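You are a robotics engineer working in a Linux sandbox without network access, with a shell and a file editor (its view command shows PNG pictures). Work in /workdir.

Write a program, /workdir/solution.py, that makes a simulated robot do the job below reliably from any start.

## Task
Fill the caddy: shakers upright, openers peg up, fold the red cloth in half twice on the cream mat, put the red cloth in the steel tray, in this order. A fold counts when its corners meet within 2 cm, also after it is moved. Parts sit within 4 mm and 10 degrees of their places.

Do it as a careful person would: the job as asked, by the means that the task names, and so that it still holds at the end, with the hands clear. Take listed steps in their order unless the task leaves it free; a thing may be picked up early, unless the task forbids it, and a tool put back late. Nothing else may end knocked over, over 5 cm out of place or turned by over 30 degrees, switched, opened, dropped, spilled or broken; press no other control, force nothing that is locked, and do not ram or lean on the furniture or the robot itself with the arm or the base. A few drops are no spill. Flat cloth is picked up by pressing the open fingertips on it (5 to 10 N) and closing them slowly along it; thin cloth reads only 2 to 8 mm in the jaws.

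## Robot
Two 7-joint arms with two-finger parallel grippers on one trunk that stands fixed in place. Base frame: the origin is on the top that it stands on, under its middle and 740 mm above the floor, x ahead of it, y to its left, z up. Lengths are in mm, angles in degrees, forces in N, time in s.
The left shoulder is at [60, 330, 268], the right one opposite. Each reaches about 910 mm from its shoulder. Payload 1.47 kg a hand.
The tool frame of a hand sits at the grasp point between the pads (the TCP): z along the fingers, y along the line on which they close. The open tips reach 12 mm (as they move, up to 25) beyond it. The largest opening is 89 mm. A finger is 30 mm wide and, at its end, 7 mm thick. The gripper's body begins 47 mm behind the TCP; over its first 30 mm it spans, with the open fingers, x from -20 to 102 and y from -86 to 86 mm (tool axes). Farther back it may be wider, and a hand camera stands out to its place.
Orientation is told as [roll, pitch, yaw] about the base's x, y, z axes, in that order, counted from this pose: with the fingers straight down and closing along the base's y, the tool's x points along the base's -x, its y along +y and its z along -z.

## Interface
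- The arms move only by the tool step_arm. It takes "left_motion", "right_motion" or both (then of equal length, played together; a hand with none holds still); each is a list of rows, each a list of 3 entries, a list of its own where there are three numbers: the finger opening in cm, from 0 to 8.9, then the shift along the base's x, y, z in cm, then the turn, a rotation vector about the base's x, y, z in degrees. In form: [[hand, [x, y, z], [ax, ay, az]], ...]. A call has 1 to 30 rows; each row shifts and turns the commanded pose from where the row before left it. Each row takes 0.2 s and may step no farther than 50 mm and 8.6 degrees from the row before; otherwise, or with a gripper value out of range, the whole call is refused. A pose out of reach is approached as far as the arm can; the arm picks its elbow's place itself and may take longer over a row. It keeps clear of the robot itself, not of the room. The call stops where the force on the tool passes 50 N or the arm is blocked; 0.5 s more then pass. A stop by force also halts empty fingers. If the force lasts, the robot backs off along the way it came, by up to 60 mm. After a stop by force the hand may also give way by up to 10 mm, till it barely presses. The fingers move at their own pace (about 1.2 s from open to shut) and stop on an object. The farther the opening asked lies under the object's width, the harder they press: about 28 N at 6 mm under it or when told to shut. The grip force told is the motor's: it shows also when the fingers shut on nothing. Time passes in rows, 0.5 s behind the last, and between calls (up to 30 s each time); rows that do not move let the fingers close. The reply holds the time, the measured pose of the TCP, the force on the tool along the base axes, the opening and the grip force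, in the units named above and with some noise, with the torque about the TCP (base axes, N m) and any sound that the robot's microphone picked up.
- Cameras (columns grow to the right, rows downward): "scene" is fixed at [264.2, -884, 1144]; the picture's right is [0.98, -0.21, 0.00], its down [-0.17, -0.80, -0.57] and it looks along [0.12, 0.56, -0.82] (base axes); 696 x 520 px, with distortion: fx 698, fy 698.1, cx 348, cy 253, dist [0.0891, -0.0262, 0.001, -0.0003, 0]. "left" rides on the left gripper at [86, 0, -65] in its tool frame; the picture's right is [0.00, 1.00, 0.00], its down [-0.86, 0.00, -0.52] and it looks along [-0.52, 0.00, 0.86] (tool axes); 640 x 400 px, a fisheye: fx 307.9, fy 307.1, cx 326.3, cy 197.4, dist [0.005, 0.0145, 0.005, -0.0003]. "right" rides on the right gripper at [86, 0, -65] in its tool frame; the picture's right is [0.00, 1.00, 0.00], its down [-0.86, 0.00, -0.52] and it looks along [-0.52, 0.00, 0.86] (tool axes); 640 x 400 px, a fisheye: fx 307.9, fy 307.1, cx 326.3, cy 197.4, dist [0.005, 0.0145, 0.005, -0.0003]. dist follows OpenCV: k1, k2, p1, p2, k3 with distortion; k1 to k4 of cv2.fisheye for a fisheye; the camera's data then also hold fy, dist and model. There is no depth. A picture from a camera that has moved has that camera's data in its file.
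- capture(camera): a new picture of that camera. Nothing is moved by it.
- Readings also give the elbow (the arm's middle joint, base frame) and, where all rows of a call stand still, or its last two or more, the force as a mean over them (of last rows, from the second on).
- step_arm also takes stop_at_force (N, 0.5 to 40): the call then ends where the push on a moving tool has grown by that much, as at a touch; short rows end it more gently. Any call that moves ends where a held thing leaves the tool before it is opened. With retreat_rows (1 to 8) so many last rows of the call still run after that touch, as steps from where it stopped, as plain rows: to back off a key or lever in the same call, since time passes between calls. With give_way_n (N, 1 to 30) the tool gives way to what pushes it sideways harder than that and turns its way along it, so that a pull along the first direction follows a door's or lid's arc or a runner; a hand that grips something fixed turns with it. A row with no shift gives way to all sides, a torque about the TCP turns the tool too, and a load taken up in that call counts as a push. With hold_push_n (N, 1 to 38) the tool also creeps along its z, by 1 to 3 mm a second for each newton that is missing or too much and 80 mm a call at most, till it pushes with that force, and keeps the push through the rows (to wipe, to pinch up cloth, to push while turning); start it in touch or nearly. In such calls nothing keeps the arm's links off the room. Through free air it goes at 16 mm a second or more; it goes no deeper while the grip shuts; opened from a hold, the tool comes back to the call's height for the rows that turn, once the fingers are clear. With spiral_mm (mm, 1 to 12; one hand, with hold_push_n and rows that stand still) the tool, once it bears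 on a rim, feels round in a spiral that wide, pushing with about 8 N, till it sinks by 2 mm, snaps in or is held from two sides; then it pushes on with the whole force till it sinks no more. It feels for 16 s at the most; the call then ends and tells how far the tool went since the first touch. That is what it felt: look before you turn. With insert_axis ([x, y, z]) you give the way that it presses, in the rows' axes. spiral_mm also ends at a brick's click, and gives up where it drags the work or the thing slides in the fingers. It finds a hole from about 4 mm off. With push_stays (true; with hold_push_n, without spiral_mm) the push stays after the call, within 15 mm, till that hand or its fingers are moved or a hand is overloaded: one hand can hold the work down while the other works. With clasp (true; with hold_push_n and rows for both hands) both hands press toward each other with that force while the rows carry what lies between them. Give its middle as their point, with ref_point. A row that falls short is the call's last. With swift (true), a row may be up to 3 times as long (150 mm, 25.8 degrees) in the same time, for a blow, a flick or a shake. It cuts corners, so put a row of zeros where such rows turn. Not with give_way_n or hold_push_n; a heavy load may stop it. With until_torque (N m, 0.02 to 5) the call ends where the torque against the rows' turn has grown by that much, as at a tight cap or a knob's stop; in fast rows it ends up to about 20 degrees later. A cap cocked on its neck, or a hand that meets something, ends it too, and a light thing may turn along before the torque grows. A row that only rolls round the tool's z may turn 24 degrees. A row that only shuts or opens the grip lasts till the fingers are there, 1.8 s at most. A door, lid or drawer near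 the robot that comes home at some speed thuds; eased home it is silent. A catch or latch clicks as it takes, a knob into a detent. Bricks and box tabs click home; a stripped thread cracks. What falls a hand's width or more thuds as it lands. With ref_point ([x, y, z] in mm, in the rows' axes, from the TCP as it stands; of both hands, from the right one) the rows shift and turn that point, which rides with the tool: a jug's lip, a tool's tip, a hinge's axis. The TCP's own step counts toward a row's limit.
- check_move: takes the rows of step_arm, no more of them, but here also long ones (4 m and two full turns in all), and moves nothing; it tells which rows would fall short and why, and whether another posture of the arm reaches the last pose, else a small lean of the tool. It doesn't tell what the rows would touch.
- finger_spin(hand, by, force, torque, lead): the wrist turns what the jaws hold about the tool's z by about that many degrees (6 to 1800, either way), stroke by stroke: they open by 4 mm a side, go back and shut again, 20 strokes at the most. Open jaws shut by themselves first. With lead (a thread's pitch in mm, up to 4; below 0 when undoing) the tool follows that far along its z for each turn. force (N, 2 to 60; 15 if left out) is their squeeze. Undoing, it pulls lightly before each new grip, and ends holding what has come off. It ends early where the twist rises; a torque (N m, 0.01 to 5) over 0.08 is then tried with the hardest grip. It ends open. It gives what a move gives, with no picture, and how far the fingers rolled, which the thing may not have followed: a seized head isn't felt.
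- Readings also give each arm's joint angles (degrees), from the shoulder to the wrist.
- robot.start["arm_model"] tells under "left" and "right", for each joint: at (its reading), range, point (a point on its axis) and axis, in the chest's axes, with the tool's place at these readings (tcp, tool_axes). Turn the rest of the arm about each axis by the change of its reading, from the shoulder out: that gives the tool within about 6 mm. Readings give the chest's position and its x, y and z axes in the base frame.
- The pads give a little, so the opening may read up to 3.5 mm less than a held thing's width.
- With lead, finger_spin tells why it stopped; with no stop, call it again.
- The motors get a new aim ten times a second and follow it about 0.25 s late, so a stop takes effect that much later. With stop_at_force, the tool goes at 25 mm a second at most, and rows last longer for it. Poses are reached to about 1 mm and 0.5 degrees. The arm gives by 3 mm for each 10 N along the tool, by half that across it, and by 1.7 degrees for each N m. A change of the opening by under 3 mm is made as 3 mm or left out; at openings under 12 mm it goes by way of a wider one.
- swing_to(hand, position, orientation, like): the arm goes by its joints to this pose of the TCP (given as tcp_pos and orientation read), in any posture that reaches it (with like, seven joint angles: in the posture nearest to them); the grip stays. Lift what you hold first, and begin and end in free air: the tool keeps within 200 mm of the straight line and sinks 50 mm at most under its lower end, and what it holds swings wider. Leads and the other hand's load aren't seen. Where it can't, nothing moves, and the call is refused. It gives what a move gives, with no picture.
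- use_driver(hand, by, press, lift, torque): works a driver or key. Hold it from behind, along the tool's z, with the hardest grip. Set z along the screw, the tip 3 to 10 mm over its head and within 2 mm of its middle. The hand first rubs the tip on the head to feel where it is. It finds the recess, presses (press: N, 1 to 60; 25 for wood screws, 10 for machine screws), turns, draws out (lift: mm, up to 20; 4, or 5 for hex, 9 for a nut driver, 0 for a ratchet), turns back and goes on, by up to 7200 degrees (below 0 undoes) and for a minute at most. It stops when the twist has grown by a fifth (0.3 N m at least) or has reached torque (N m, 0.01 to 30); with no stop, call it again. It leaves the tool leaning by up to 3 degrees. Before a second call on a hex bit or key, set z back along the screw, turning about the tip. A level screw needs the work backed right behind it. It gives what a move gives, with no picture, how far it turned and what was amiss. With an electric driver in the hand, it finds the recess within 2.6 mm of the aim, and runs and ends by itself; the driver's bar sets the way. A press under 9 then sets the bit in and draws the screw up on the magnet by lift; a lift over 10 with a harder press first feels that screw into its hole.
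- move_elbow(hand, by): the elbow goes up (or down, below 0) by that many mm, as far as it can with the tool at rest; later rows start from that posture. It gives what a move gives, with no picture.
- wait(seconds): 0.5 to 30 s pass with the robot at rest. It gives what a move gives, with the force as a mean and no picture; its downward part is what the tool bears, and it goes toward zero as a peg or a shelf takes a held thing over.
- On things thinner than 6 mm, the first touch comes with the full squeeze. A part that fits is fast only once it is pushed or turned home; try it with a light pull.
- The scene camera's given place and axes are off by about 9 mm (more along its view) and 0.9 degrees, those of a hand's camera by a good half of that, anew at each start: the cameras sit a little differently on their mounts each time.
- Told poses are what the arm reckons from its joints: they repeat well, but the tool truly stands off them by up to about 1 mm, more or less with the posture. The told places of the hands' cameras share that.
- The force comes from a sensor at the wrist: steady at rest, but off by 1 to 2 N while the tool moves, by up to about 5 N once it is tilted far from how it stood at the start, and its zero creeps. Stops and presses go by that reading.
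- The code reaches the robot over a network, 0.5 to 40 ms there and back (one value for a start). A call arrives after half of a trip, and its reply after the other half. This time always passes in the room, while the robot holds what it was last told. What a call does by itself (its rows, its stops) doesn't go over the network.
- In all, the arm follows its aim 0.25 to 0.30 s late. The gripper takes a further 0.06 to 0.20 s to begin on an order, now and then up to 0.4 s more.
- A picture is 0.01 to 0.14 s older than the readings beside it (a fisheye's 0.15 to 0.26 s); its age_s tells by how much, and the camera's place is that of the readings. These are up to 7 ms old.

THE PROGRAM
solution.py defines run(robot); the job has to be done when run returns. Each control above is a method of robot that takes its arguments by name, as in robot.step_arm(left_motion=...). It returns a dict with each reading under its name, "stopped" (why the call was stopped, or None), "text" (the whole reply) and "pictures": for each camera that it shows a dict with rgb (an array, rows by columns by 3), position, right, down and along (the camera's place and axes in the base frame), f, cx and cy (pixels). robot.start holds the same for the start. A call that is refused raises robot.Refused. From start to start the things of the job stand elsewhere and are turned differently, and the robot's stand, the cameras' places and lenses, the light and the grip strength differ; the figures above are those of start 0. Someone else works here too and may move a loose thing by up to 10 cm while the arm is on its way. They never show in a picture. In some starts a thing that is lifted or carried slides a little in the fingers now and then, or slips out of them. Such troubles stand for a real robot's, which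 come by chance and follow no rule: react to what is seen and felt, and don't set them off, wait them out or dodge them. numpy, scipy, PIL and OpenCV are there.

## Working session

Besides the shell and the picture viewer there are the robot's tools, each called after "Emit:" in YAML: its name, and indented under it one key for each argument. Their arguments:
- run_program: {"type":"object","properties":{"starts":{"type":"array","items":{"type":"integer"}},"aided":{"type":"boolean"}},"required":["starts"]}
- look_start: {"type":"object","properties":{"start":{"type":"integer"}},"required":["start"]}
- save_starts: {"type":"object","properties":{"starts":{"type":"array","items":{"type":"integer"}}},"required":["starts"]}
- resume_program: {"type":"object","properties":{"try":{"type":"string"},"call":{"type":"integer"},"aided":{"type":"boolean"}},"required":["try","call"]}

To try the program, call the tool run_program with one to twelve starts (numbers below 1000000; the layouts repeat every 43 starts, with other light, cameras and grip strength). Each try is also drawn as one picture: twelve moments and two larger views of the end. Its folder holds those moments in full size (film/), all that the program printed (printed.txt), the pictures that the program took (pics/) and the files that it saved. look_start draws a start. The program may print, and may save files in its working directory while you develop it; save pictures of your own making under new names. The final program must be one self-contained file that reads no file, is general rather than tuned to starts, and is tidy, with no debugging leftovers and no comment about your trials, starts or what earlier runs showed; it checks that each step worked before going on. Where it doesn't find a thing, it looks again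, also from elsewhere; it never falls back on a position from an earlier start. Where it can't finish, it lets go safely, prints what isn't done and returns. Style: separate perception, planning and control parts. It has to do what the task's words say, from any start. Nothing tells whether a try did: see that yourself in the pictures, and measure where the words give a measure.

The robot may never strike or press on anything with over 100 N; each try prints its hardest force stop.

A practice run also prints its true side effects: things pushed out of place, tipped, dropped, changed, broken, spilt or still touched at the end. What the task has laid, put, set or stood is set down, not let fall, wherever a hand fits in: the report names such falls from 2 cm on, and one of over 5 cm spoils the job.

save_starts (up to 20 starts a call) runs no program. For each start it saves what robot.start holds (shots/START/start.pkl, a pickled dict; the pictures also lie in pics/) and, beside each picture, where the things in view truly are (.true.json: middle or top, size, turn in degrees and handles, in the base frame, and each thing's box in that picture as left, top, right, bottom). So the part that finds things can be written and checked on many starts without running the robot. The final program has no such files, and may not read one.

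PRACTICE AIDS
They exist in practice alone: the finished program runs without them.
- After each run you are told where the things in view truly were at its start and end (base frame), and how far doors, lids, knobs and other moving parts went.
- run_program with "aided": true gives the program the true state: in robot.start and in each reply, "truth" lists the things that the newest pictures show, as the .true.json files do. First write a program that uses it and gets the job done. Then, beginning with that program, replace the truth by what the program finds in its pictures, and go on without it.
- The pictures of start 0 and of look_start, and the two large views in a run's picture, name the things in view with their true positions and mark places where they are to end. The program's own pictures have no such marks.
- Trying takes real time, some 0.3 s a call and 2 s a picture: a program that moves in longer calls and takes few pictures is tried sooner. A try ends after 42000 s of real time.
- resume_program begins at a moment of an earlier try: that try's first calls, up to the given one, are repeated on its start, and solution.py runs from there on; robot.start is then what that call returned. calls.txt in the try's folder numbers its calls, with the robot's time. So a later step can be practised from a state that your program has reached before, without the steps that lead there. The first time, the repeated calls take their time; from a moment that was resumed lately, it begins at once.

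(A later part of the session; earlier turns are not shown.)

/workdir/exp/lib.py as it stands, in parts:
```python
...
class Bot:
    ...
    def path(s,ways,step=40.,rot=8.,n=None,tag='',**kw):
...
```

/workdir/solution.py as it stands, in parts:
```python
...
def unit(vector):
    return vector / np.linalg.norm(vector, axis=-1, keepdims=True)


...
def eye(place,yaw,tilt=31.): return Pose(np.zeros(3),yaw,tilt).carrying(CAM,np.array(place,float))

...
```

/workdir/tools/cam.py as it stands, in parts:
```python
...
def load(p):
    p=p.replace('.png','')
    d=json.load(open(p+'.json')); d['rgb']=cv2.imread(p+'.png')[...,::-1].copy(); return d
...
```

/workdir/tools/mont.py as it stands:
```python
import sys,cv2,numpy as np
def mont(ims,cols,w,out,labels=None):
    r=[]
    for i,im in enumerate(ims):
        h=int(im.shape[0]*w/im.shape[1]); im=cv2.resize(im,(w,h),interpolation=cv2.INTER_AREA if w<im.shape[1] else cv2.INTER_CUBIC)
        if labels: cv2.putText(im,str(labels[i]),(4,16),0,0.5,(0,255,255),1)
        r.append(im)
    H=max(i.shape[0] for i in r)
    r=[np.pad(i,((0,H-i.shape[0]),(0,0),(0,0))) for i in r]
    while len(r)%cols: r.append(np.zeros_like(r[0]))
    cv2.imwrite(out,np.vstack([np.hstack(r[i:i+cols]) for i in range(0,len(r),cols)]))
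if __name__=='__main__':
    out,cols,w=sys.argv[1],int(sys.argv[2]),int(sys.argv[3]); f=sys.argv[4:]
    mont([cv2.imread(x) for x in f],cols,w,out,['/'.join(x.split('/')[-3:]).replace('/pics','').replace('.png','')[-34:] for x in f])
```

Emit:
run_program:
  starts: [43,47,49,57,59,61,62,64,65,66,75,79]
  aided: true

```text
start 43: the program ran to its end; ended at 54 s after 41 calls; force stops 0; side effects: none; picture: runs/010_start43/film.png
truly, at the start (base frame, mm): stall caddy middle [351.0, -336.0, 16.0], turned 4.0 degrees; salt shaker middle [153.0, -274.0, 37.0], turned -149.0 degrees; peg opener middle [370.0, -247.0, 9.0], turned -87.0 degrees; mint shaker middle [161.0, -161.0, 37.0], turned 70.0 degrees; peg opener middle [403.0, -177.0, 9.0], turned -82.0 degrees; spice shaker middle [289.0, -251.0, 37.0], turned -92.0 degrees; red cloth middle [421.0, 21.0, 5.0], its own corners [[228.0, 172.0, 5.0], [223.0, -111.0, 6.0], [605.0, -124.0, 5.0], [611.0, 159.0, 5.0]], 100% lying open; cream mat top [429.0, 30.0, 4.0], turned -90.0 degrees; tray top [640.0, -266.0, 4.0], turned -3.0 degrees; steel tray middle [640.0, -266.0, 10.0], turned -3.0 degrees
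truly, at the end (base frame, mm): stall caddy middle [351.0, -336.0, 16.0], turned 4.0 degrees; salt shaker middle [153.0, -274.0, 37.0], turned -149.0 degrees; peg opener middle [370.0, -247.0, 9.0], turned -87.0 degrees; mint shaker middle [161.0, -161.0, 37.0], turned 70.0 degrees; peg opener middle [403.0, -177.0, 9.0], turned -82.0 degrees; spice shaker middle [289.0, -251.0, 37.0], turned -92.0 degrees; red cloth middle [421.0, 21.0, 5.0], its own corners [[228.0, 172.0, 5.0], [223.0, -111.0, 6.0], [605.0, -124.0, 5.0], [611.0, 159.0, 5.0]], 100% lying open; cream mat top [429.0, 30.0, 4.0], turned -90.0 degrees; tray top [640.0, -266.0, 4.0], turned -3.0 degrees; steel tray middle [640.0, -266.0, 10.0], turned -3.0 degrees

start 47: the program ran to its end; ended at 52 s after 41 calls; force stops 0; side effects: none; picture: runs/010_start47/film.png
truly, at the start (base frame, mm): stall caddy middle [479.0, -384.0, 16.0], turned 43.0 degrees; salt shaker middle [402.0, -335.0, 37.0], turned 124.0 degrees; peg opener middle [371.0, -293.0, 9.0], turned -46.0 degrees; mint shaker middle [524.0, -204.0, 37.0], turned -132.0 degrees; peg opener middle [462.0, -198.0, 9.0], turned -44.0 degrees; spice shaker middle [288.0, -362.0, 37.0], turned -140.0 degrees; red cloth middle [354.0, -28.0, 5.0], its own corners [[110.0, -61.0, 5.0], [309.0, -262.0, 6.0], [586.0, 3.0, 5.0], [388.0, 204.0, 5.0]], 100% lying open; cream mat top [353.0, -29.0, 4.0], turned -45.0 degrees; tray top [697.0, -90.0, 4.0], turned 45.0 degrees; steel tray middle [697.0, -90.0, 10.0], turned 45.0 degrees
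truly, at the end (base frame, mm): stall caddy middle [479.0, -384.0, 16.0], turned 43.0 degrees; salt shaker middle [402.0, -335.0, 37.0], turned 124.0 degrees; peg opener middle [371.0, -293.0, 9.0], turned -46.0 degrees; mint shaker middle [524.0, -204.0, 37.0], turned -132.0 degrees; peg opener middle [462.0, -198.0, 9.0], turned -44.0 degrees; spice shaker middle [288.0, -362.0, 37.0], turned -140.0 degrees; red cloth middle [354.0, -28.0, 5.0], its own corners [[110.0, -61.0, 5.0], [309.0, -262.0, 6.0], [586.0, 3.0, 5.0], [388.0, 204.0, 5.0]], 100% lying open; cream mat top [353.0, -29.0, 4.0], turned -45.0 degrees; tray top [697.0, -90.0, 4.0], turned 45.0 degrees; steel tray middle [697.0, -90.0, 10.0], turned 45.0 degrees

start 49: the program ran to its end; ended at 52 s after 41 calls; force stops 0; side effects: none; picture: runs/010_start49/film.png
truly, at the start (base frame, mm): stall caddy middle [262.0, -405.0, 16.0], turned 177.0 degrees; salt shaker middle [196.0, -304.0, 37.0], turned 40.0 degrees; peg opener middle [279.0, -235.0, 9.0], turned -71.0 degrees; mint shaker middle [290.0, -309.0, 37.0], turned 117.0 degrees; peg opener middle [448.0, -225.0, 9.0], turned -94.0 degrees; spice shaker middle [448.0, -294.0, 37.0], turned -125.0 degrees; red cloth middle [410.0, -15.0, 5.0], its own corners [[213.0, 131.0, 5.0], [215.0, -151.0, 6.0], [598.0, -155.0, 5.0], [596.0, 128.0, 5.0]], 100% lying open; cream mat top [429.0, -20.0, 4.0], turned -90.0 degrees; tray top [642.0, -319.0, 4.0], turned 0.0 degrees; steel tray middle [642.0, -319.0, 10.0], turned 0.0 degrees
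truly, at the end (base frame, mm): stall caddy middle [262.0, -405.0, 16.0], turned 177.0 degrees; salt shaker middle [196.0, -304.0, 37.0], turned 40.0 degrees; peg opener middle [279.0, -235.0, 9.0], turned -71.0 degrees; mint shaker middle [290.0, -309.0, 37.0], turned 117.0 degrees; peg opener middle [448.0, -225.0, 9.0], turned -94.0 degrees; spice shaker middle [448.0, -294.0, 37.0], turned -125.0 degrees; red cloth middle [410.0, -15.0, 5.0], its own corners [[213.0, 131.0, 5.0], [215.0, -151.0, 6.0], [598.0, -155.0, 5.0], [596.0, 128.0, 5.0]], 100% lying open; cream mat top [429.0, -20.0, 4.0], turned -90.0 degrees; tray top [642.0, -319.0, 4.0], turned 0.0 degrees; steel tray middle [642.0, -319.0, 10.0], turned 0.0 degrees

start 57: the program ran to its end; ended at 57 s after 41 calls; force stops 0; side effects: none; picture: runs/010_start57/film.png
truly, at the start (base frame, mm): stall caddy middle [275.0, -341.0, 16.0], turned -4.0 degrees; salt shaker middle [131.0, -183.0, 37.0], turned 93.0 degrees; peg opener middle [237.0, -190.0, 9.0], turned -88.0 degrees; mint shaker middle [123.0, -12.0, 37.0], turned -44.0 degrees; peg opener middle [357.0, -197.0, 9.0], turned -112.0 degrees; spice shaker middle [231.0, -244.0, 37.0], turned 91.0 degrees; red cloth middle [380.0, 30.0, 5.0], its own corners [[185.0, 179.0, 5.0], [183.0, -104.0, 6.0], [566.0, -113.0, 5.0], [569.0, 170.0, 5.0]], 100% lying open; cream mat top [379.0, 30.0, 4.0], turned -90.0 degrees; tray top [588.0, -276.0, 4.0], turned 0.0 degrees; steel tray middle [588.0, -276.0, 10.0], turned 0.0 degrees
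truly, at the end (base frame, mm): stall caddy middle [275.0, -341.0, 16.0], turned -4.0 degrees; salt shaker middle [131.0, -183.0, 37.0], turned 93.0 degrees; peg opener middle [237.0, -190.0, 9.0], turned -88.0 degrees; mint shaker middle [123.0, -12.0, 37.0], turned -44.0 degrees; peg opener middle [357.0, -197.0, 9.0], turned -112.0 degrees; spice shaker middle [231.0, -244.0, 37.0], turned 91.0 degrees; red cloth middle [380.0, 30.0, 5.0], its own corners [[185.0, 179.0, 5.0], [183.0, -104.0, 6.0], [566.0, -113.0, 5.0], [569.0, 170.0, 5.0]], 100% lying open; cream mat top [379.0, 30.0, 4.0], turned -90.0 degrees; tray top [588.0, -276.0, 4.0], turned 0.0 degrees; steel tray middle [588.0, -276.0, 10.0], turned 0.0 degrees

start 59: the program ran to its end; ended at 59 s after 41 calls; force stops 0; side effects: none; picture: runs/010_start59/film.png
truly, at the start (base frame, mm): stall caddy middle [334.0, -333.0, 16.0], turned 5.0 degrees; salt shaker middle [248.0, -253.0, 37.0], turned 14.0 degrees; peg opener middle [213.0, -174.0, 9.0], turned -118.0 degrees; mint shaker middle [82.0, -167.0, 37.0], turned -36.0 degrees; peg opener middle [406.0, -193.0, 9.0], turned -89.0 degrees; spice shaker middle [326.0, -237.0, 37.0], turned -90.0 degrees; red cloth middle [446.0, 32.0, 5.0], its own corners [[251.0, 180.0, 5.0], [250.0, -103.0, 6.0], [633.0, -109.0, 5.0], [634.0, 173.0, 5.0]], 100% lying open; cream mat top [429.0, 30.0, 4.0], turned -90.0 degrees; tray top [633.0, -262.0, 4.0], turned 1.0 degrees; steel tray middle [633.0, -262.0, 10.0], turned 1.0 degrees
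truly, at the end (base frame, mm): stall caddy middle [334.0, -333.0, 16.0], turned 5.0 degrees; salt shaker middle [248.0, -253.0, 37.0], turned 14.0 degrees; peg opener middle [213.0, -174.0, 9.0], turned -118.0 degrees; mint shaker middle [82.0, -167.0, 37.0], turned -36.0 degrees; peg opener middle [406.0, -193.0, 9.0], turned -89.0 degrees; spice shaker middle [326.0, -237.0, 37.0], turned -90.0 degrees; red cloth middle [446.0, 32.0, 5.0], its own corners [[251.0, 180.0, 5.0], [250.0, -103.0, 6.0], [633.0, -109.0, 5.0], [634.0, 173.0, 5.0]], 100% lying open; cream mat top [429.0, 30.0, 4.0], turned -90.0 degrees; tray top [633.0, -262.0, 4.0], turned 1.0 degrees; steel tray middle [633.0, -262.0, 10.0], turned 1.0 degrees

start 61: the program ran to its end; ended at 56 s after 41 calls; force stops 0; side effects: none; picture: runs/010_start61/film.png
truly, at the start (base frame, mm): stall caddy middle [290.0, -371.0, 16.0], turned -1.0 degrees; salt shaker middle [65.0, -128.0, 37.0], turned -85.0 degrees; peg opener middle [177.0, -217.0, 9.0], turned -113.0 degrees; mint shaker middle [281.0, -280.0, 37.0], turned -23.0 degrees; peg opener middle [329.0, -226.0, 9.0], turned -93.0 degrees; spice shaker middle [379.0, -291.0, 37.0], turned -70.0 degrees; red cloth middle [390.0, -28.0, 5.0], its own corners [[195.0, 121.0, 5.0], [193.0, -162.0, 6.0], [576.0, -170.0, 5.0], [578.0, 112.0, 5.0]], 100% lying open; cream mat top [379.0, -20.0, 4.0], turned -90.0 degrees; tray top [579.0, -307.0, 4.0], turned 0.0 degrees; steel tray middle [579.0, -307.0, 10.0], turned 0.0 degrees
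truly, at the end (base frame, mm): stall caddy middle [290.0, -371.0, 16.0], turned -1.0 degrees; salt shaker middle [65.0, -128.0, 37.0], turned -85.0 degrees; peg opener middle [177.0, -217.0, 9.0], turned -113.0 degrees; mint shaker middle [281.0, -280.0, 37.0], turned -23.0 degrees; peg opener middle [329.0, -226.0, 9.0], turned -93.0 degrees; spice shaker middle [379.0, -291.0, 37.0], turned -70.0 degrees; red cloth middle [390.0, -28.0, 5.0], its own corners [[195.0, 121.0, 5.0], [193.0, -162.0, 6.0], [576.0, -170.0, 5.0], [578.0, 112.0, 5.0]], 100% lying open; cream mat top [379.0, -20.0, 4.0], turned -90.0 degrees; tray top [579.0, -307.0, 4.0], turned 0.0 degrees; steel tray middle [579.0, -307.0, 10.0], turned 0.0 degrees

start 62: the program ran to its end; ended at 54 s after 41 calls; force stops 0; side effects: none; picture: runs/010_start62/film.png
truly, at the start (base frame, mm): stall caddy middle [470.0, -344.0, 16.0], turned 45.0 degrees; salt shaker middle [327.0, -472.0, 37.0], turned -8.0 degrees; peg opener middle [325.0, -336.0, 9.0], turned -59.0 degrees; mint shaker middle [176.0, -394.0, 37.0], turned -17.0 degrees; peg opener middle [419.0, -178.0, 9.0], turned -39.0 degrees; spice shaker middle [415.0, -280.0, 37.0], turned -105.0 degrees; red cloth middle [275.0, -45.0, 5.0], its own corners [[33.0, -81.0, 5.0], [234.0, -279.0, 6.0], [507.0, -10.0, 5.0], [305.0, 188.0, 5.0]], 100% lying open; cream mat top [282.0, -29.0, 4.0], turned -45.0 degrees; tray top [627.0, -90.0, 4.0], turned 45.0 degrees; steel tray middle [627.0, -90.0, 10.0], turned 45.0 degrees
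truly, at the end (base frame, mm): stall caddy middle [470.0, -344.0, 16.0], turned 45.0 degrees; salt shaker middle [327.0, -472.0, 37.0], turned -8.0 degrees; peg opener middle [325.0, -336.0, 9.0], turned -59.0 degrees; mint shaker middle [176.0, -394.0, 37.0], turned -17.0 degrees; peg opener middle [419.0, -178.0, 9.0], turned -39.0 degrees; spice shaker middle [415.0, -280.0, 37.0], turned -105.0 degrees; red cloth middle [275.0, -45.0, 5.0], its own corners [[33.0, -81.0, 5.0], [234.0, -279.0, 6.0], [507.0, -10.0, 5.0], [305.0, 188.0, 5.0]], 100% lying open; cream mat top [282.0, -29.0, 4.0], turned -45.0 degrees; tray top [627.0, -90.0, 4.0], turned 45.0 degrees; steel tray middle [627.0, -90.0, 10.0], turned 45.0 degrees

start 64: the program ran to its end; ended at 48 s after 41 calls; force stops 0; side effects: none; picture: runs/010_start64/film.png
truly, at the start (base frame, mm): stall caddy middle [271.0, -387.0, 16.0], turned 0.0 degrees; salt shaker middle [49.0, -204.0, 37.0], turned -24.0 degrees; peg opener middle [198.0, -228.0, 9.0], turned -88.0 degrees; mint shaker middle [252.0, -312.0, 37.0], turned -89.0 degrees; peg opener middle [349.0, -221.0, 9.0], turned -87.0 degrees; spice shaker middle [335.0, -276.0, 37.0], turned -92.0 degrees; red cloth middle [396.0, -13.0, 5.0], its own corners [[199.0, 133.0, 5.0], [201.0, -150.0, 6.0], [584.0, -153.0, 5.0], [582.0, 130.0, 5.0]], 100% lying open; cream mat top [379.0, -20.0, 4.0], turned -90.0 degrees; tray top [581.0, -305.0, 4.0], turned 6.0 degrees; steel tray middle [581.0, -305.0, 10.0], turned 6.0 degrees
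truly, at the end (base frame, mm): stall caddy middle [271.0, -387.0, 16.0], turned 0.0 degrees; salt shaker middle [49.0, -204.0, 37.0], turned -24.0 degrees; peg opener middle [198.0, -228.0, 9.0], turned -88.0 degrees; mint shaker middle [252.0, -312.0, 37.0], turned -89.0 degrees; peg opener middle [349.0, -221.0, 9.0], turned -87.0 degrees; spice shaker middle [335.0, -276.0, 37.0], turned -92.0 degrees; red cloth middle [396.0, -13.0, 5.0], its own corners [[199.0, 133.0, 5.0], [201.0, -150.0, 6.0], [584.0, -153.0, 5.0], [582.0, 130.0, 5.0]], 100% lying open; cream mat top [379.0, -20.0, 4.0], turned -90.0 degrees; tray top [581.0, -305.0, 4.0], turned 6.0 degrees; steel tray middle [581.0, -305.0, 10.0], turned 6.0 degrees

start 65: the program ran to its end; ended at 51 s after 41 calls; force stops 0; side effects: none; picture: runs/010_start65/film.png
truly, at the start (base frame, mm): stall caddy middle [293.0, -439.0, 16.0], turned -171.0 degrees; salt shaker middle [312.0, -320.0, 37.0], turned -100.0 degrees; peg opener middle [250.0, -263.0, 9.0], turned -92.0 degrees; mint shaker middle [204.0, -329.0, 37.0], turned 113.0 degrees; peg opener middle [394.0, -272.0, 9.0], turned -86.0 degrees; spice shaker middle [410.0, -333.0, 37.0], turned -110.0 degrees; red cloth middle [424.0, -65.0, 5.0], its own corners [[224.0, 76.0, 5.0], [232.0, -206.0, 6.0], [615.0, -200.0, 5.0], [607.0, 82.0, 5.0]], 100% lying open; cream mat top [429.0, -70.0, 4.0], turned -90.0 degrees; tray top [616.0, -355.0, 4.0], turned 0.0 degrees
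truly, at the end (base frame, mm): stall caddy middle [293.0, -439.0, 16.0], turned -171.0 degrees; salt shaker middle [312.0, -320.0, 37.0], turned -100.0 degrees; peg opener middle [250.0, -263.0, 9.0], turned -92.0 degrees; mint shaker middle [204.0, -329.0, 37.0], turned 113.0 degrees; peg opener middle [394.0, -272.0, 9.0], turned -86.0 degrees; spice shaker middle [410.0, -333.0, 37.0], turned -110.0 degrees; red cloth middle [424.0, -65.0, 5.0], its own corners [[224.0, 76.0, 5.0], [232.0, -206.0, 6.0], [615.0, -200.0, 5.0], [607.0, 82.0, 5.0]], 100% lying open; cream mat top [429.0, -70.0, 4.0], turned -90.0 degrees; tray top [616.0, -355.0, 4.0], turned 0.0 degrees; steel tray middle [616.0, -355.0, 10.0], turned 0.0 degrees

start 66: the program ran to its end; ended at 48 s after 41 calls; force stops 0; side effects: none; picture: runs/010_start66/film.png
truly, at the start (base frame, mm): stall caddy middle [326.0, -426.0, 16.0], turned -125.0 degrees; salt shaker middle [386.0, -224.0, 37.0], turned -179.0 degrees; peg opener middle [308.0, -266.0, 9.0], turned -45.0 degrees; mint shaker middle [516.0, -197.0, 37.0], turned 107.0 degrees; peg opener middle [392.0, -137.0, 9.0], turned -42.0 degrees; spice shaker middle [440.0, -181.0, 37.0], turned -36.0 degrees; red cloth middle [301.0, 47.0, 5.0], its own corners [[59.0, 8.0, 5.0], [263.0, -188.0, 6.0], [532.0, 84.0, 5.0], [329.0, 280.0, 5.0]], 100% lying open; cream mat top [282.0, 42.0, 4.0], turned -45.0 degrees; tray top [620.0, -51.0, 4.0], turned 45.0 degrees; steel tray middle [620.0, -51.0, 10.0], turned 45.0 degrees
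truly, at the end (base frame, mm): stall caddy middle [326.0, -426.0, 16.0], turned -125.0 degrees; salt shaker middle [386.0, -224.0, 37.0], turned -179.0 degrees; peg opener middle [308.0, -266.0, 9.0], turned -45.0 degrees; mint shaker middle [516.0, -197.0, 37.0], turned 107.0 degrees; peg opener middle [392.0, -137.0, 9.0], turned -42.0 degrees; spice shaker middle [440.0, -181.0, 37.0], turned -36.0 degrees; red cloth middle [301.0, 47.0, 5.0], its own corners [[59.0, 8.0, 5.0], [263.0, -188.0, 6.0], [532.0, 84.0, 5.0], [329.0, 280.0, 5.0]], 100% lying open; cream mat top [282.0, 42.0, 4.0], turned -45.0 degrees; tray top [620.0, -51.0, 4.0], turned 45.0 degrees; steel tray middle [620.0, -51.0, 10.0], turned 45.0 degrees

start 75: the program ran to its end; ended at 56 s after 41 calls; force stops 0; side effects: none; picture: runs/010_start75/film.png
truly, at the start (base frame, mm): stall caddy middle [339.0, -337.0, 16.0], turned -2.0 degrees; salt shaker middle [76.0, -196.0, 37.0], turned 177.0 degrees; peg opener middle [242.0, -203.0, 9.0], turned -100.0 degrees; mint shaker middle [328.0, -227.0, 37.0], turned 170.0 degrees; peg opener middle [426.0, -171.0, 9.0], turned -81.0 degrees; spice shaker middle [422.0, -252.0, 37.0], turned -102.0 degrees; red cloth middle [431.0, 23.0, 5.0], its own corners [[235.0, 170.0, 5.0], [236.0, -113.0, 6.0], [619.0, -117.0, 5.0], [618.0, 165.0, 5.0]], 100% lying open; cream mat top [429.0, 30.0, 4.0], turned -90.0 degrees; tray top [642.0, -258.0, 4.0], turned 3.0 degrees; steel tray middle [642.0, -258.0, 10.0], turned 3.0 degrees
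truly, at the end (base frame, mm): stall caddy middle [339.0, -337.0, 16.0], turned -2.0 degrees; salt shaker middle [76.0, -196.0, 37.0], turned 177.0 degrees; peg opener middle [242.0, -203.0, 9.0], turned -100.0 degrees; mint shaker middle [328.0, -227.0, 37.0], turned 170.0 degrees; peg opener middle [426.0, -171.0, 9.0], turned -81.0 degrees; spice shaker middle [422.0, -252.0, 37.0], turned -102.0 degrees; red cloth middle [431.0, 23.0, 5.0], its own corners [[235.0, 170.0, 5.0], [236.0, -113.0, 6.0], [619.0, -117.0, 5.0], [618.0, 165.0, 5.0]], 100% lying open; cream mat top [429.0, 30.0, 4.0], turned -90.0 degrees; tray top [642.0, -258.0, 4.0], turned 3.0 degrees; steel tray middle [642.0, -258.0, 10.0], turned 3.0 degrees

start 79: the program ran to its end; ended at 51 s after 41 calls; force stops 0; side effects: none; picture: runs/010_start79/film.png
truly, at the start (base frame, mm): stall caddy middle [524.0, -341.0, 16.0], turned 45.0 degrees; salt shaker middle [436.0, -308.0, 37.0], turned 37.0 degrees; peg opener middle [375.0, -292.0, 9.0], turned -53.0 degrees; mint shaker middle [351.0, -391.0, 37.0], turned -15.0 degrees; peg opener middle [475.0, -235.0, 9.0], turned -48.0 degrees; spice shaker middle [558.0, -187.0, 37.0], turned -48.0 degrees; red cloth middle [347.0, -38.0, 5.0], its own corners [[103.0, -61.0, 5.0], [294.0, -269.0, 6.0], [580.0, -15.0, 5.0], [390.0, 193.0, 5.0]], 100% lying open; cream mat top [353.0, -29.0, 4.0], turned -45.0 degrees; tray top [707.0, -84.0, 4.0], turned 44.0 degrees; steel tray middle [707.0, -84.0, 10.0], turned 44.0 degrees
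truly, at the end (base frame, mm): stall caddy middle [524.0, -341.0, 16.0], turned 45.0 degrees; salt shaker middle [436.0, -308.0, 37.0], turned 37.0 degrees; peg opener middle [375.0, -292.0, 9.0], turned -53.0 degrees; mint shaker middle [351.0, -391.0, 37.0], turned -15.0 degrees; peg opener middle [475.0, -235.0, 9.0], turned -48.0 degrees; spice shaker middle [558.0, -187.0, 37.0], turned -48.0 degrees; red cloth middle [347.0, -38.0, 5.0], its own corners [[103.0, -61.0, 5.0], [294.0, -269.0, 6.0], [580.0, -15.0, 5.0], [390.0, 193.0, 5.0]], 100% lying open; cream mat top [353.0, -29.0, 4.0], turned -45.0 degrees; tray top [707.0, -84.0, 4.0], turned 44.0 degrees; steel tray middle [707.0, -84.0, 10.0], turned 44.0 degrees
```

```bash
cd /workdir; cut -c1-260 runs/010_start64/out.txt | grep -v capture | head -70
```

```text
#1 [5.4] step_arm24  l p[350.4, 330.0, 330.6] o[0.1, 0.0, -179.8] F[-0.4, 0.6, 0.2] w88.8 g0.1 j[-3, -37, 2, 132, 1, 84, -1] | r p[308.8, -251.1, 319.5] o[-0.3, 31.1, 179.6] F[0.2, 0.5, -0.5] w88.8 g0.1 j[70, -78, -18, 156, -45, 85, 62] (17s) NOTE ["left joint
     err left [0.4 0.  0.6] [ 0.1  0.  -0.2]
     err right [-1.  -1.1 -0.5] [-0.3  0.1  0.2]
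#3 [8.6] step_arm13  r p[300.1, -209.2, 300.3] o[0.1, 31.0, 90.1] F[0.5, -0.4, 0.5] w88.8 g0.0 j[49, -25, -2, 130, -22, 98, 139] (10s) NOTE ["right joints allow a turn about the tool's z of: [40.0, -360.0]"]
     err right [0.1 0.6 0.3] [ 0.  -0.1 -0. ]
#5 [10.8] step_arm8  r p[396.1, -2.6, 139.9] o[0.1, 31.0, 90.2] F[0.4, -0.2, 0.3] w88.8 g0.0 j[51, 25, 3, 99, -19, 82, 150] (7s) NOTE ["right joints allow a turn about the tool's z of: [30.0, -340.0]"]
     err right [ 0.1  0.2 -0.1] [ 0.  -0.1 -0.1]
#7 [13.9] step_arm13  r p[355.7, -13.2, 279.5] o[0.0, 31.0, -179.8] F[0.3, 0.2, -0.5] w88.8 g0.0 j[57, -21, 1, 137, -33, 51, 76] (10s) NOTE ["right joints allow a turn about the tool's z of: [160.0, -260.0]"]
     err right [-0.1 -0.2 -0.5] [-0.  -0.  -0.2]
#9 [17.1] step_arm13  r p[395.9, -22.8, 139.8] o[-0.1, 31.0, -90.4] F[-0.1, 0.2, -0.5] w88.8 g0.1 j[118, -32, -86, 145, -14, 21, -49] (10s) NOTE ["right joints allow a turn about the tool's z of: [260.0, -160.0]"]
     err right [-0.1  0.4 -0.2] [-0.  -0.1  0.3]
#11 [19.1] step_arm7  r p[329.9, -169.9, 300.0] o[0.2, 30.7, -89.8] F[0.0, 0.1, -0.3] w88.8 g0.1 j[72, -64, -44, 147, -17, 66, -45] (6s) NOTE ["right joints allow a turn about the tool's z of: [270.0, -170.0]"]
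     err right [-0.1  0.3  0. ] [ 0.3  0.2 -0.1]
#13 [24.5] step_arm24  r p[271.1, -336.7, 124.1] o[0.0, 25.2, 89.9] F[0.5, -0.2, 0.0] w88.8 g0.1 j[-6, -47, 31, 172, -3, 58, 107] (16s) NOTE ["right joints allow a turn about the tool's z of: [90.0, -350.0]"]
     err right [ 0.1 -0.2 -0.6] [ 0.2 -0.   0.1]
#15 [26.7] step_arm13  r p[254.9, -356.5, 123.6] o[0.0, 27.4, 126.5] F[0.3, -0.1, 0.1] w88.8 g0.1 j[82, -116, -50, 181, -76, 132, 121] (7s) NOTE ['right hand out of reach, approached as far as the arm can: row 5 (row 5: joint 2, 4 at its end (1 is at the shoul
     err right [24.1 30.5  3.6] [-1.7 -3.3 53.5]
salt shaker [  49. -204.   37.] d 126
#17 check {'stopped': None, 'text': 'right hand would fall short: row 1, 2, 3, 4, 5 (row 1: joint 2, 4 at its end (1 is at the shoulder); short by 63.0 mm and 36.0 degrees; another posture of the arm reaches the last pose)', 'right hand would fall short': 'row
#18 check {'stopped': None, 'text': 'right hand would fall short: row 1, 2, 3, 4, 5 (row 1: joint 2, 4 at its end (1 is at the shoulder); short by 60.0 mm and 35.0 degrees; another posture of the arm reaches the last pose)', 'right hand would fall short': 'row
#19 check {'stopped': None, 'text': 'right hand would fall short: row 1, 2, 3, 4, 5 (row 1: joint 2, 4 at its end (1 is at the shoulder); short by 60.0 mm and 36.0 degrees; another posture of the arm reaches the last pose)', 'right hand would fall short': 'row
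#20 [29.0] step_arm26  r p[206.0, -321.2, 219.8] o[0.0, 16.2, 162.1] F[0.3, -0.1, -0.2] w88.8 g0.1 j[99, -112, -17, 166, -39, 130, 100] (8s) NOTE ["right hand out of reach, approached as far as the arm can: row 8 (row 8: the arm would meet the robot's body; sh
     err right [ 157.  -117.2   79.8] [-26.5  33.3 108.6]
#22 [31.4] step_arm9  r p[197.9, -227.2, 129.3] o[0.2, -0.1, -178.3] F[0.1, 0.1, -0.1] w88.8 g0.0 j[95, -101, -53, 173, -55, 106, 87] (7s) NOTE ["right joints allow a turn about the tool's z of: [130.0, -270.0]"]
     err right [-0.1  0.8 -0.7] [ 0.2 -0.1  0.3]
mint shaker [ 252. -312.   37.] d 193
#24 check {'stopped': None, 'text': 'every row is in reach', 'every row is in reach': ''}
#25 check {'stopped': None, 'text': 'every row is in reach', 'every row is in reach': ''}
#26 check {'stopped': None, 'text': 'every row is in reach', 'every row is in reach': ''}
#27 [33.8] step_arm9  r p[251.8, -312.6, 139.8] o[-0.2, -19.8, -174.5] F[0.2, -0.3, 0.1] w88.8 g0.1 j[88, -96, -65, 153, -51, 116, 63] (7s) NOTE ["right joints allow a turn about the tool's z of: [220.0, -250.0]"]
     err right [-0.2 -0.6 -0.2] [-0.2  0.2 -0.1]
#29 [36.2] step_arm9  r p[348.6, -220.8, 130.8] o[0.1, -0.1, -177.2] F[0.1, -0.2, 0.0] w88.8 g0.1 j[103, -85, -68, 150, -69, 96, 72] (8s) NOTE ["right joints allow a turn about the tool's z of: [150.0, -250.0]"]
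     err right [-0.4  0.2  0.8] [ 0.1 -0.1  0.2]
spice shaker [ 335. -276.   37.] d 280
#31 check {'stopped': None, 'text': 'every row is in reach', 'every row is in reach': ''}
#32 check {'stopped': None, 'text': 'every row is in reach', 'every row is in reach': ''}
#33 check {'stopped': None, 'text': 'every row is in reach', 'every row is in reach': ''}
#34 [38.4] step_arm8  r p[334.9, -276.3, 139.8] o[0.0, 0.1, -168.6] F[0.2, 0.1, 0.1] w88.8 g0.0 j[93, -95, -64, 154, -68, 106, 57] (7s) NOTE ["right joints allow a turn about the tool's z of: [220.0, -230.0]"]
     err right [-0.1 -0.3 -0.2] [-0.   0.1 -0.3]
#36 [42.6] step_arm18  l p[400.3, 200.2, 249.7] o[-0.4, 59.9, 89.6] F[0.2, -0.4, 1.1] w25.7 g0.0 j[62, -46, -66, 149, 24, 52, -101] | r p[400.5, -60.2, 249.7] o[0.1, 0.0, 180.0] F[0.0, -0.1, 0.3] w25.9 g0.1 j[137, -60, -68, 117, -54, 94, 81] (13s) NOTE ["left 
     err right [ 0.5 -0.2 -0.3] [ 0.1 -0.  -0. ]
     err left [ 0.3  0.2 -0.3] [-0.1  0.2  0.1]
#38 [45.8] step_arm13  r p[400.1, -60.3, 249.7] o[0.0, 0.0, 89.7] F[0.2, 0.0, 0.2] w25.9 g0.2 j[128, -42, -72, 119, -40, 80, 161] (10s) NOTE ["right joints allow a turn about the tool's z of: [30.0, -360.0]"]
     err right [ 0.1 -0.3 -0.3] [0.  0.  0.3]
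#40 [48.0] step_arm8  r p[400.1, -60.3, 249.5] o[0.1, 0.0, 90.2] F[0.3, 0.0, 0.2] w88.8 g0.1 j[128, -42, -72, 119, -40, 80, 161] (7s) NOTE ["right joints allow a turn about the tool's z of: [30.0, -360.0]"]
     err right [ 0.1 -0.3 -0.5] [ 0.  -0.1 -0.2]
```

```bash
cd /workdir; python3 tools/mont.py view/m1.png 4 480 $(ls runs/010_start64/pics/*.png | grep -v 000_)
```

```text
(no output)
```

View /workdir/view/m1.png

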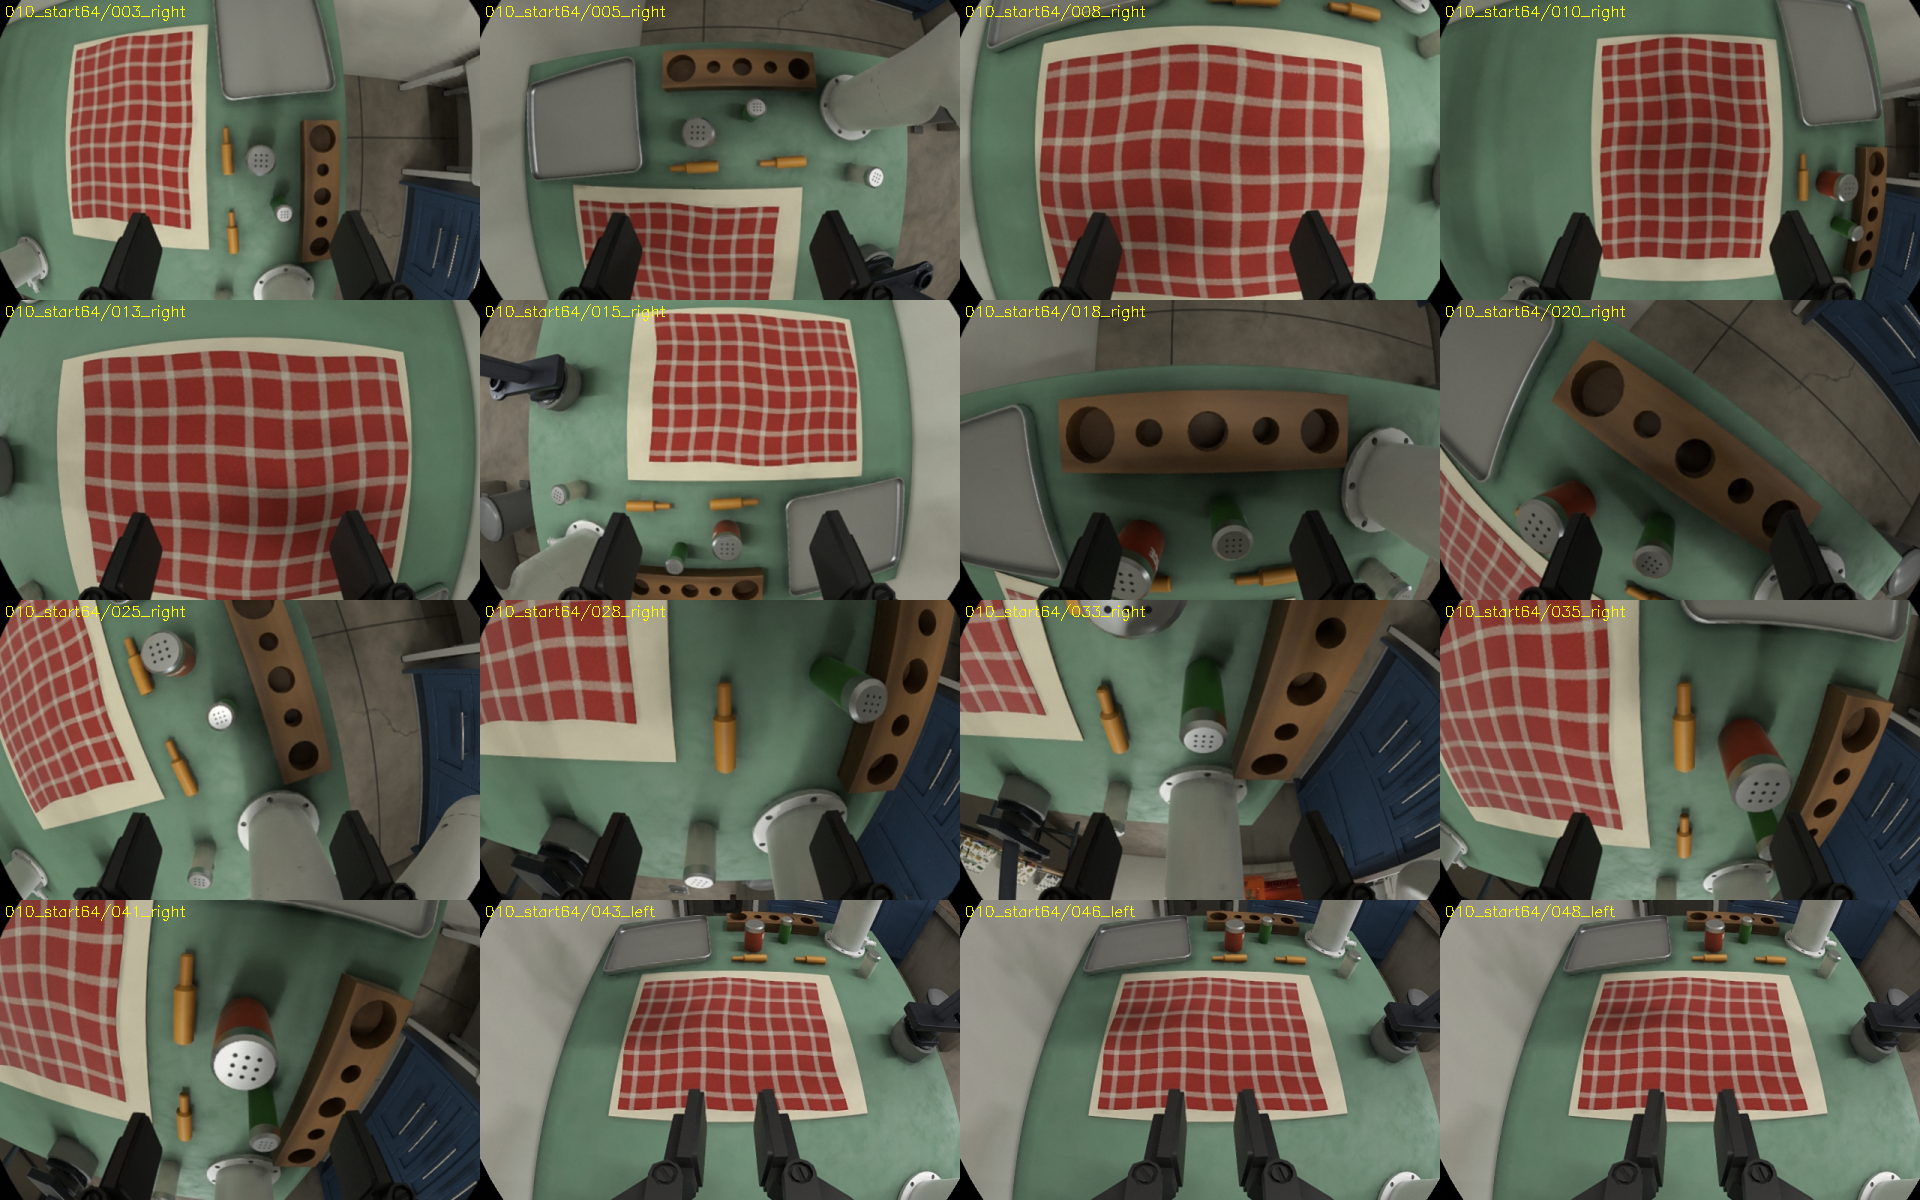

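```bash
cd /workdir; grep -h "NOTE" runs/010_start*/out.txt | grep -v "allow a turn about the tool's z of: \[[-0-9., ]*\]\"\]$" | sed 's/.*NOTE//' | cut -c1-300 | sed 's/[0-9.]\+ mm/N mm/g; s/[0-9.]\+ degrees/N deg/g' | sort | uniq -c | sort -rn | head -8; grep -h -A3 "shaker.* d [12][0-9][0-9]$" runs/010_start*/out.txt | grep -v '^--' | sed "s/.*'text': //; s/, 'right hand would.*//; s/, 'every row.*//" | cut -c1-210 | head -64
cat > /tmp/k.py <<'E'
import pickle,numpy as np,sys
sys.path.insert(0,'/workdir')
from solution import *
d=pickle.load(open('/workdir/shots/0/start.pkl','rb'))
class Kin:
    def __init__(s,m,chest):
        s.at=np.array(m['at']); s.P=np.array(m['point'])+chest; s.A=unit(np.array(m['axis'])); s.tcp=np.array(m['tcp'])+chest; s.ax=np.array(m['tool_axes']).T; s.rng=np.array(m['range'])
    def fk(s,q):
        R=np.eye(3); t=np.zeros(3); P=[];A=[]
        Rs=Rotation.from_rotvec(s.A*np.radians(q-s.at)[:,None]).as_matrix()
        for p,a,r in zip(s.P,s.A,Rs):
            P.append(R@p+t); A.append(R@a); t=t+R@(p-r@p); R=R@r
        return np.array(P),np.array(A),R@s.tcp+t,R@s.ax
    def step(s,q,p,R,W=np.ones(7),it=4):
        for _ in range(it):
            P,A,t,Q=s.fk(q); J=np.vstack([np.cross(A,t-P).T/1000,A.T]); e=np.r_[(p-t)/1000,Rotation.from_matrix(R@Q.T).as_rotvec()]
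            q=q+np.degrees(W*(J.T@np.linalg.solve((J*W)@J.T+1e-5*np.eye(6),e)))
        return q
K=Kin(d['arm_model']['right'],np.array(d['chest position']))
if __name__=='__main__':
  for j4 in (150,160,170,181): P,A,t,Q=K.fk(np.array([0,0,0,j4,0,0,0.])); print(j4,np.linalg.norm(P[5]-P[1]).round())
  print(K.fk(np.array([0,0,0,90,0,90,0.]))[0].round())
  for st in (64,47):
    L=pickle.load(open(f'/workdir/runs/010_start{st}/log.pkl','rb')); last=None
    for n,name,kw,r in L:
        if name!='step_arm': continue
        if last is not None:
            q=np.array(last['right_joint angles']); _,_,p,R=K.fk(q)
            for g,dp,dr in kw['right_motion']:
                p=p+np.array(dp)*10; R=Rotation.from_rotvec(dr,degrees=True).as_matrix()@R; q=K.step(q,p,R)
            qq=np.array(r['right_joint angles']); print(n,q.round().astype(int),qq.round().astype(int),(K.fk(qq)[2]-r['right_tcp_pos']).round(1),r['right_elbow'])
        last=r
E
python3 /tmp/k.py
```

```text
      2  ["right joints allow a turn about the tool's z of: [50.0, -300.0]", 'the left wrist leant on something, up to 8 N', 'stops so far: 1']
      2  ["right joints allow a turn about the tool's z of: [50.0, -300.0]", 'hardest press of base, trunk or arm so far: 82 N', 'stops so far: 1']
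      2  ["right joints allow a turn about the tool's z of: [40.0, -360.0]", 'hardest press of base, trunk or arm so far: 69 N', 'stops so far: 1']
      1  ["right joints allow a turn about the tool's z of: [50.0, -300.0]", 'the left wrist leant on something, up to 15 N', 'stops so far: 1']
      1  ["right joints allow a turn about the tool's z of: [50.0, -300.0]", 'the left wrist leant on something, up to 14 N', 'stops so far: 1']
      1  ["left joints allow a turn about the tool's z of: [170.0, -270.0]", "right joints allow a turn about the tool's z of: [150.0, -210.0]", 'the left wrist leant on something, up to 25 N', 'stops so far: 1', 'stopped in row 14 (left hand): the arm was blocked; the commanded pose is now the measured one
      1  ["left joints allow a turn about the tool's z of: [140.0, -300.0]", "right joints allow a turn about the tool's z of: [140.0, -210.0]", 'the left wrist leant on something, up to 156 N', 'hardest press of base, trunk or arm so far: 82 N', 'stops so far: 1', 'stopped in row 18 (left hand): the arm wa
      1  ["left joints allow a turn about the tool's z of: [140.0, -300.0]", "right joints allow a turn about the tool's z of: [130.0, -270.0]", 'the left wrist leant on something, up to 220 N', 'hardest press of base, trunk or arm so far: 69 N', 'stops so far: 1', 'stopped in row 18 (left hand): the arm wa
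salt shaker [ 153. -274.   37.] d 109
"right hand would fall short: row 2, 3 (row 2: the arm would meet the robot's body; short by 55.0 mm and 18.0 degrees; no clear posture reaches the last pose from here; it does with the tool turned by [-8.0, 13
"right hand would fall short: row 3 (row 3: the arm would meet the robot's body; short by 131.0 mm and 0.0 degrees; another posture of the arm reaches the last pose)"
'every row is in reach'
mint shaker [ 161. -161.   37.] d 197
'every row is in reach'
'every row is in reach'
'every row is in reach'
spice shaker [ 289. -251.   37.] d 242
'every row is in reach'
'every row is in reach'
'every row is in reach'
spice shaker [ 288. -362.   37.] d 230
'every row is in reach'
'every row is in reach'
'every row is in reach'
salt shaker [ 196. -304.   37.] d 138
'right hand would fall short: row 3 (row 3: joint 2, 4 at its end (1 is at the shoulder); short by 40.0 mm and 0.0 degrees; another posture of the arm reaches the last pose)'
'every row is in reach'
'every row is in reach'
mint shaker [ 290. -309.   37.] d 231
'every row is in reach'
'every row is in reach'
'every row is in reach'
salt shaker [ 131. -183.   37.] d 163
"right hand would fall short: row 1, 2, 3, 4 (row 1: the arm would meet the robot's body; short by 56.0 mm and 35.0 degrees; another posture of the arm reaches the last pose)"
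"right hand would fall short: row 1, 2, 4 (row 1: the arm would meet the robot's body; short by 51.0 mm and 32.0 degrees; another posture of the arm reaches the last pose)"
"right hand would fall short: row 1 (row 1: the arm would meet the robot's body; short by 38.0 mm and 25.0 degrees; another posture of the arm reaches the last pose)"
spice shaker [ 231. -244.   37.] d 191
"right hand would fall short: row 3 (row 3: the arm would meet the robot's body; short by 34.0 mm and 0.0 degrees; another posture of the arm reaches the last pose)"
'every row is in reach'
'every row is in reach'
salt shaker [ 248. -253.   37.] d 203
'every row is in reach'
'every row is in reach'
'every row is in reach'
mint shaker [  82. -167.   37.] d 164
'every row is in reach'
'every row is in reach'
'every row is in reach'
spice shaker [ 326. -237.   37.] d 282
'every row is in reach'
'every row is in reach'
'every row is in reach'
salt shaker [  65. -128.   37.] d 202
'right hand would fall short: row 1, 2, 3, 4, 5 (row 1: joint 2, 4 at its end (1 is at the shoulder); short by 70.0 mm and 32.0 degrees; another posture of the arm reaches the last pose)'
'right hand would fall short: row 1, 2, 3, 4, 5 (row 1: joint 2, 4 at its end (1 is at the shoulder); short by 61.0 mm and 28.0 degrees; another posture of the arm reaches the last pose)'
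'every row is in reach'
mint shaker [ 281. -280.   37.] d 227
'every row is in reach'
'every row is in reach'
'every row is in reach'
mint shaker [ 176. -394.   37.] d 132
'right hand would fall short: row 3 (row 3: joint 2, 4 at its end (1 is at the shoulder); short by 47.0 mm and 0.0 degrees; another posture of the arm reaches the last pose)'
'every row is in reach'
'every row is in reach'
salt shaker [  49. -204.   37.] d 126
'right hand would fall short: row 1, 2, 3, 4, 5 (row 1: joint 2, 4 at its end (1 is at the shoulder); short by 63.0 mm and 36.0 degrees; another posture of the arm reaches the last pose)'
'right hand would fall short: row 1, 2, 3, 4, 5 (row 1: joint 2, 4 at its end (1 is at the shoulder); short by 60.0 mm and 35.0 degrees; another posture of the arm reaches the last pose)'
'right hand would fall short: row 1, 2, 3, 4, 5 (row 1: joint 2, 4 at its end (1 is at the shoulder); short by 60.0 mm and 36.0 degrees; another posture of the arm reaches the last pose)'
mint shaker [ 252. -312.   37.] d 193
'every row is in reach'
'every row is in reach'
'every row is in reach'
150 293.0
160 243.0
170 191.0
181 134.0
[[  60. -330.  268.]
 [  60. -330.  268.]
 [  60. -330.  561.]
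 [ 112. -330.  561.]
 [ 455. -330.  638.]
 [ 455. -330.  638.]
 [ 531. -330.  541.]]
3 [ 49 -25  -2 130 -22  98 139] [ 49 -25  -2 130 -22  98 139] [0.  0.4 0.1] [11.9, -388.0, 556.0]
5 [ 52  25   1  99 -19  82 150] [ 51  25   3  99 -19  82 150] [-0.   0.2  0.4] [165.0, -196.8, 511.9]
7 [ 55 -21   3 137 -32  51  75] [ 57 -21   1 137 -33  51  76] [-0.3  0.5 -0.2] [28.9, -376.1, 560.0]
9 [118 -31 -86 146 -11  21 -52] [118 -32 -86 145 -14  21 -49] [ 0.7 -0.1  0.1] [179.0, -438.9, 517.8]
11 [ 71 -63 -43 147 -16  65 -46] [ 72 -64 -44 147 -17  66 -45] [-0.1 -0.  -0.5] [17.9, -574.9, 432.0]
13 [ -5 -47  31 172  -3  58 107] [ -6 -47  31 172  -3  58 107] [-0.3  0.   0. ] [-120.1, -285.9, 501.1]
15 [ -72 -215 -235  190 -276  215 -100] [  82 -116  -50  181  -76  132  121] [ 0.3 -0.3 -0. ] [59.0, -611.0, 171.1]
20 [162 -95 -58 164 -42 114  59] [  99 -112  -17  166  -39  130  100] [-0.2  0.4 -0.4] [122.0, -614.1, 203.0]
22 [ 103 -113  -55  171  -58  117   94] [  95 -101  -53  173  -55  106   87] [-0.3  0.2 -0.3] [125.9, -619.0, 242.1]
27 [  94 -108  -63  151  -54  127   71] [ 88 -96 -65 153 -51 116  63] [-0.3  0.1 -0.2] [95.1, -625.9, 262.0]
29 [103 -85 -69 150 -69  97  72] [103 -85 -68 150 -69  96  72] [0.1 0.6 0.1] [174.0, -601.0, 311.8]
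34 [ 93 -95 -64 154 -68 106  58] [ 93 -95 -64 154 -68 106  57] [-0.   0.3  0.1] [123.2, -621.1, 267.1]
36 [138 -61 -68 117 -54  94  81] [137 -60 -68 117 -54  94  81] [-0.2  0.4  0.1] [273.0, -459.9, 430.0]
38 [128 -42 -71 119 -40  80 161] [128 -42 -72 119 -40  80 161] [-0.4  0.6  0. ] [214.1, -444.0, 495.9]
40 [129 -42 -71 119 -40  80 161] [128 -42 -72 119 -40  80 161] [-0.   0.1 -0.3] [214.1, -444.1, 495.0]
3 [-36 -61  55 131  15  95  90] [-36 -62  55 131  15  95  90] [ 0.2  0.4 -0.3] [-110.0, -150.9, 434.1]
5 [-60 -62  94 107  35  88 110] [-60 -60  96 108  33  87 112] [-0.   0.  -0.4] [-22.9, -81.9, 410.0]
7 [  1 -49  52 143  18  50  39] [  1 -49  52 143  18  50  40] [-0.2  0.1 -0.5] [-140.1, -291.9, 485.8]
9 [ 58 -12 -19 151  47  28 -92] [ 57 -12 -18 151  47  28 -92] [-0.4  0.2 -0.5] [67.9, -348.0, 565.1]
11 [ 36 -45 -20 148  16  65 -75] [ 34 -44 -18 147  18  66 -77] [-0.5  0.5 -0.5] [-72.2, -437.2, 513.0]
13 [-52 -27  61 158   7  21  50] [-51 -26  60 158   7  21  50] [-0.   0.3  0.1] [27.9, -217.9, 541.9]
15 [ 41 -20 -64 154  25  24 -88] [ 41 -21 -64 154  25  24 -88] [ 0.1 -0.5  0.1] [29.0, -420.0, 550.2]
20 [  2 -17  -3 150  -1  47   1] [  3 -18  -4 150  -2  47   2] [0.3 0.8 0.2] [22.0, -335.0, 563.1]
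22 [ 14 -23  -7 156  -4  46 -34] [ 14 -22  -7 156  -4  46 -34] [-0.2  0.1 -0.1] [0.9, -351.0, 559.1]
27 [ 14   8   1 122   0  50   0] [ 14   8   1 122   0  50   0] [0.2 0.2 0.4] [150.1, -306.9, 551.2]
29 [ 15  -1   3 135   0  46 -28] [ 15  -1   3 135   0  46 -28] [-0.3  0.5 -0. ] [107.0, -314.9, 562.0]
34 [ -1 -24  -7 153  -3  70   3] [  0 -24  -8 154  -3  70   3] [-0.1  0.3 -0.3] [-11.9, -337.0, 557.1]
36 [ 15  -8  23 122   3  66  36] [ 14 -10  22 123   5  68  34] [-0.4  0.2 -0.1] [53.0, -311.9, 565.0]
38 [  7  -9  30 121   5  66 125] [  7  -9  29 122   4  66 125] [ 0.2 -0.1 -0.3] [57.9, -303.9, 564.9]
40 [  7  -9  29 122   5  66 125] [  7  -9  30 121   4  66 125] [-0.2  0.5  0.5] [57.9, -303.9, 564.9]
```

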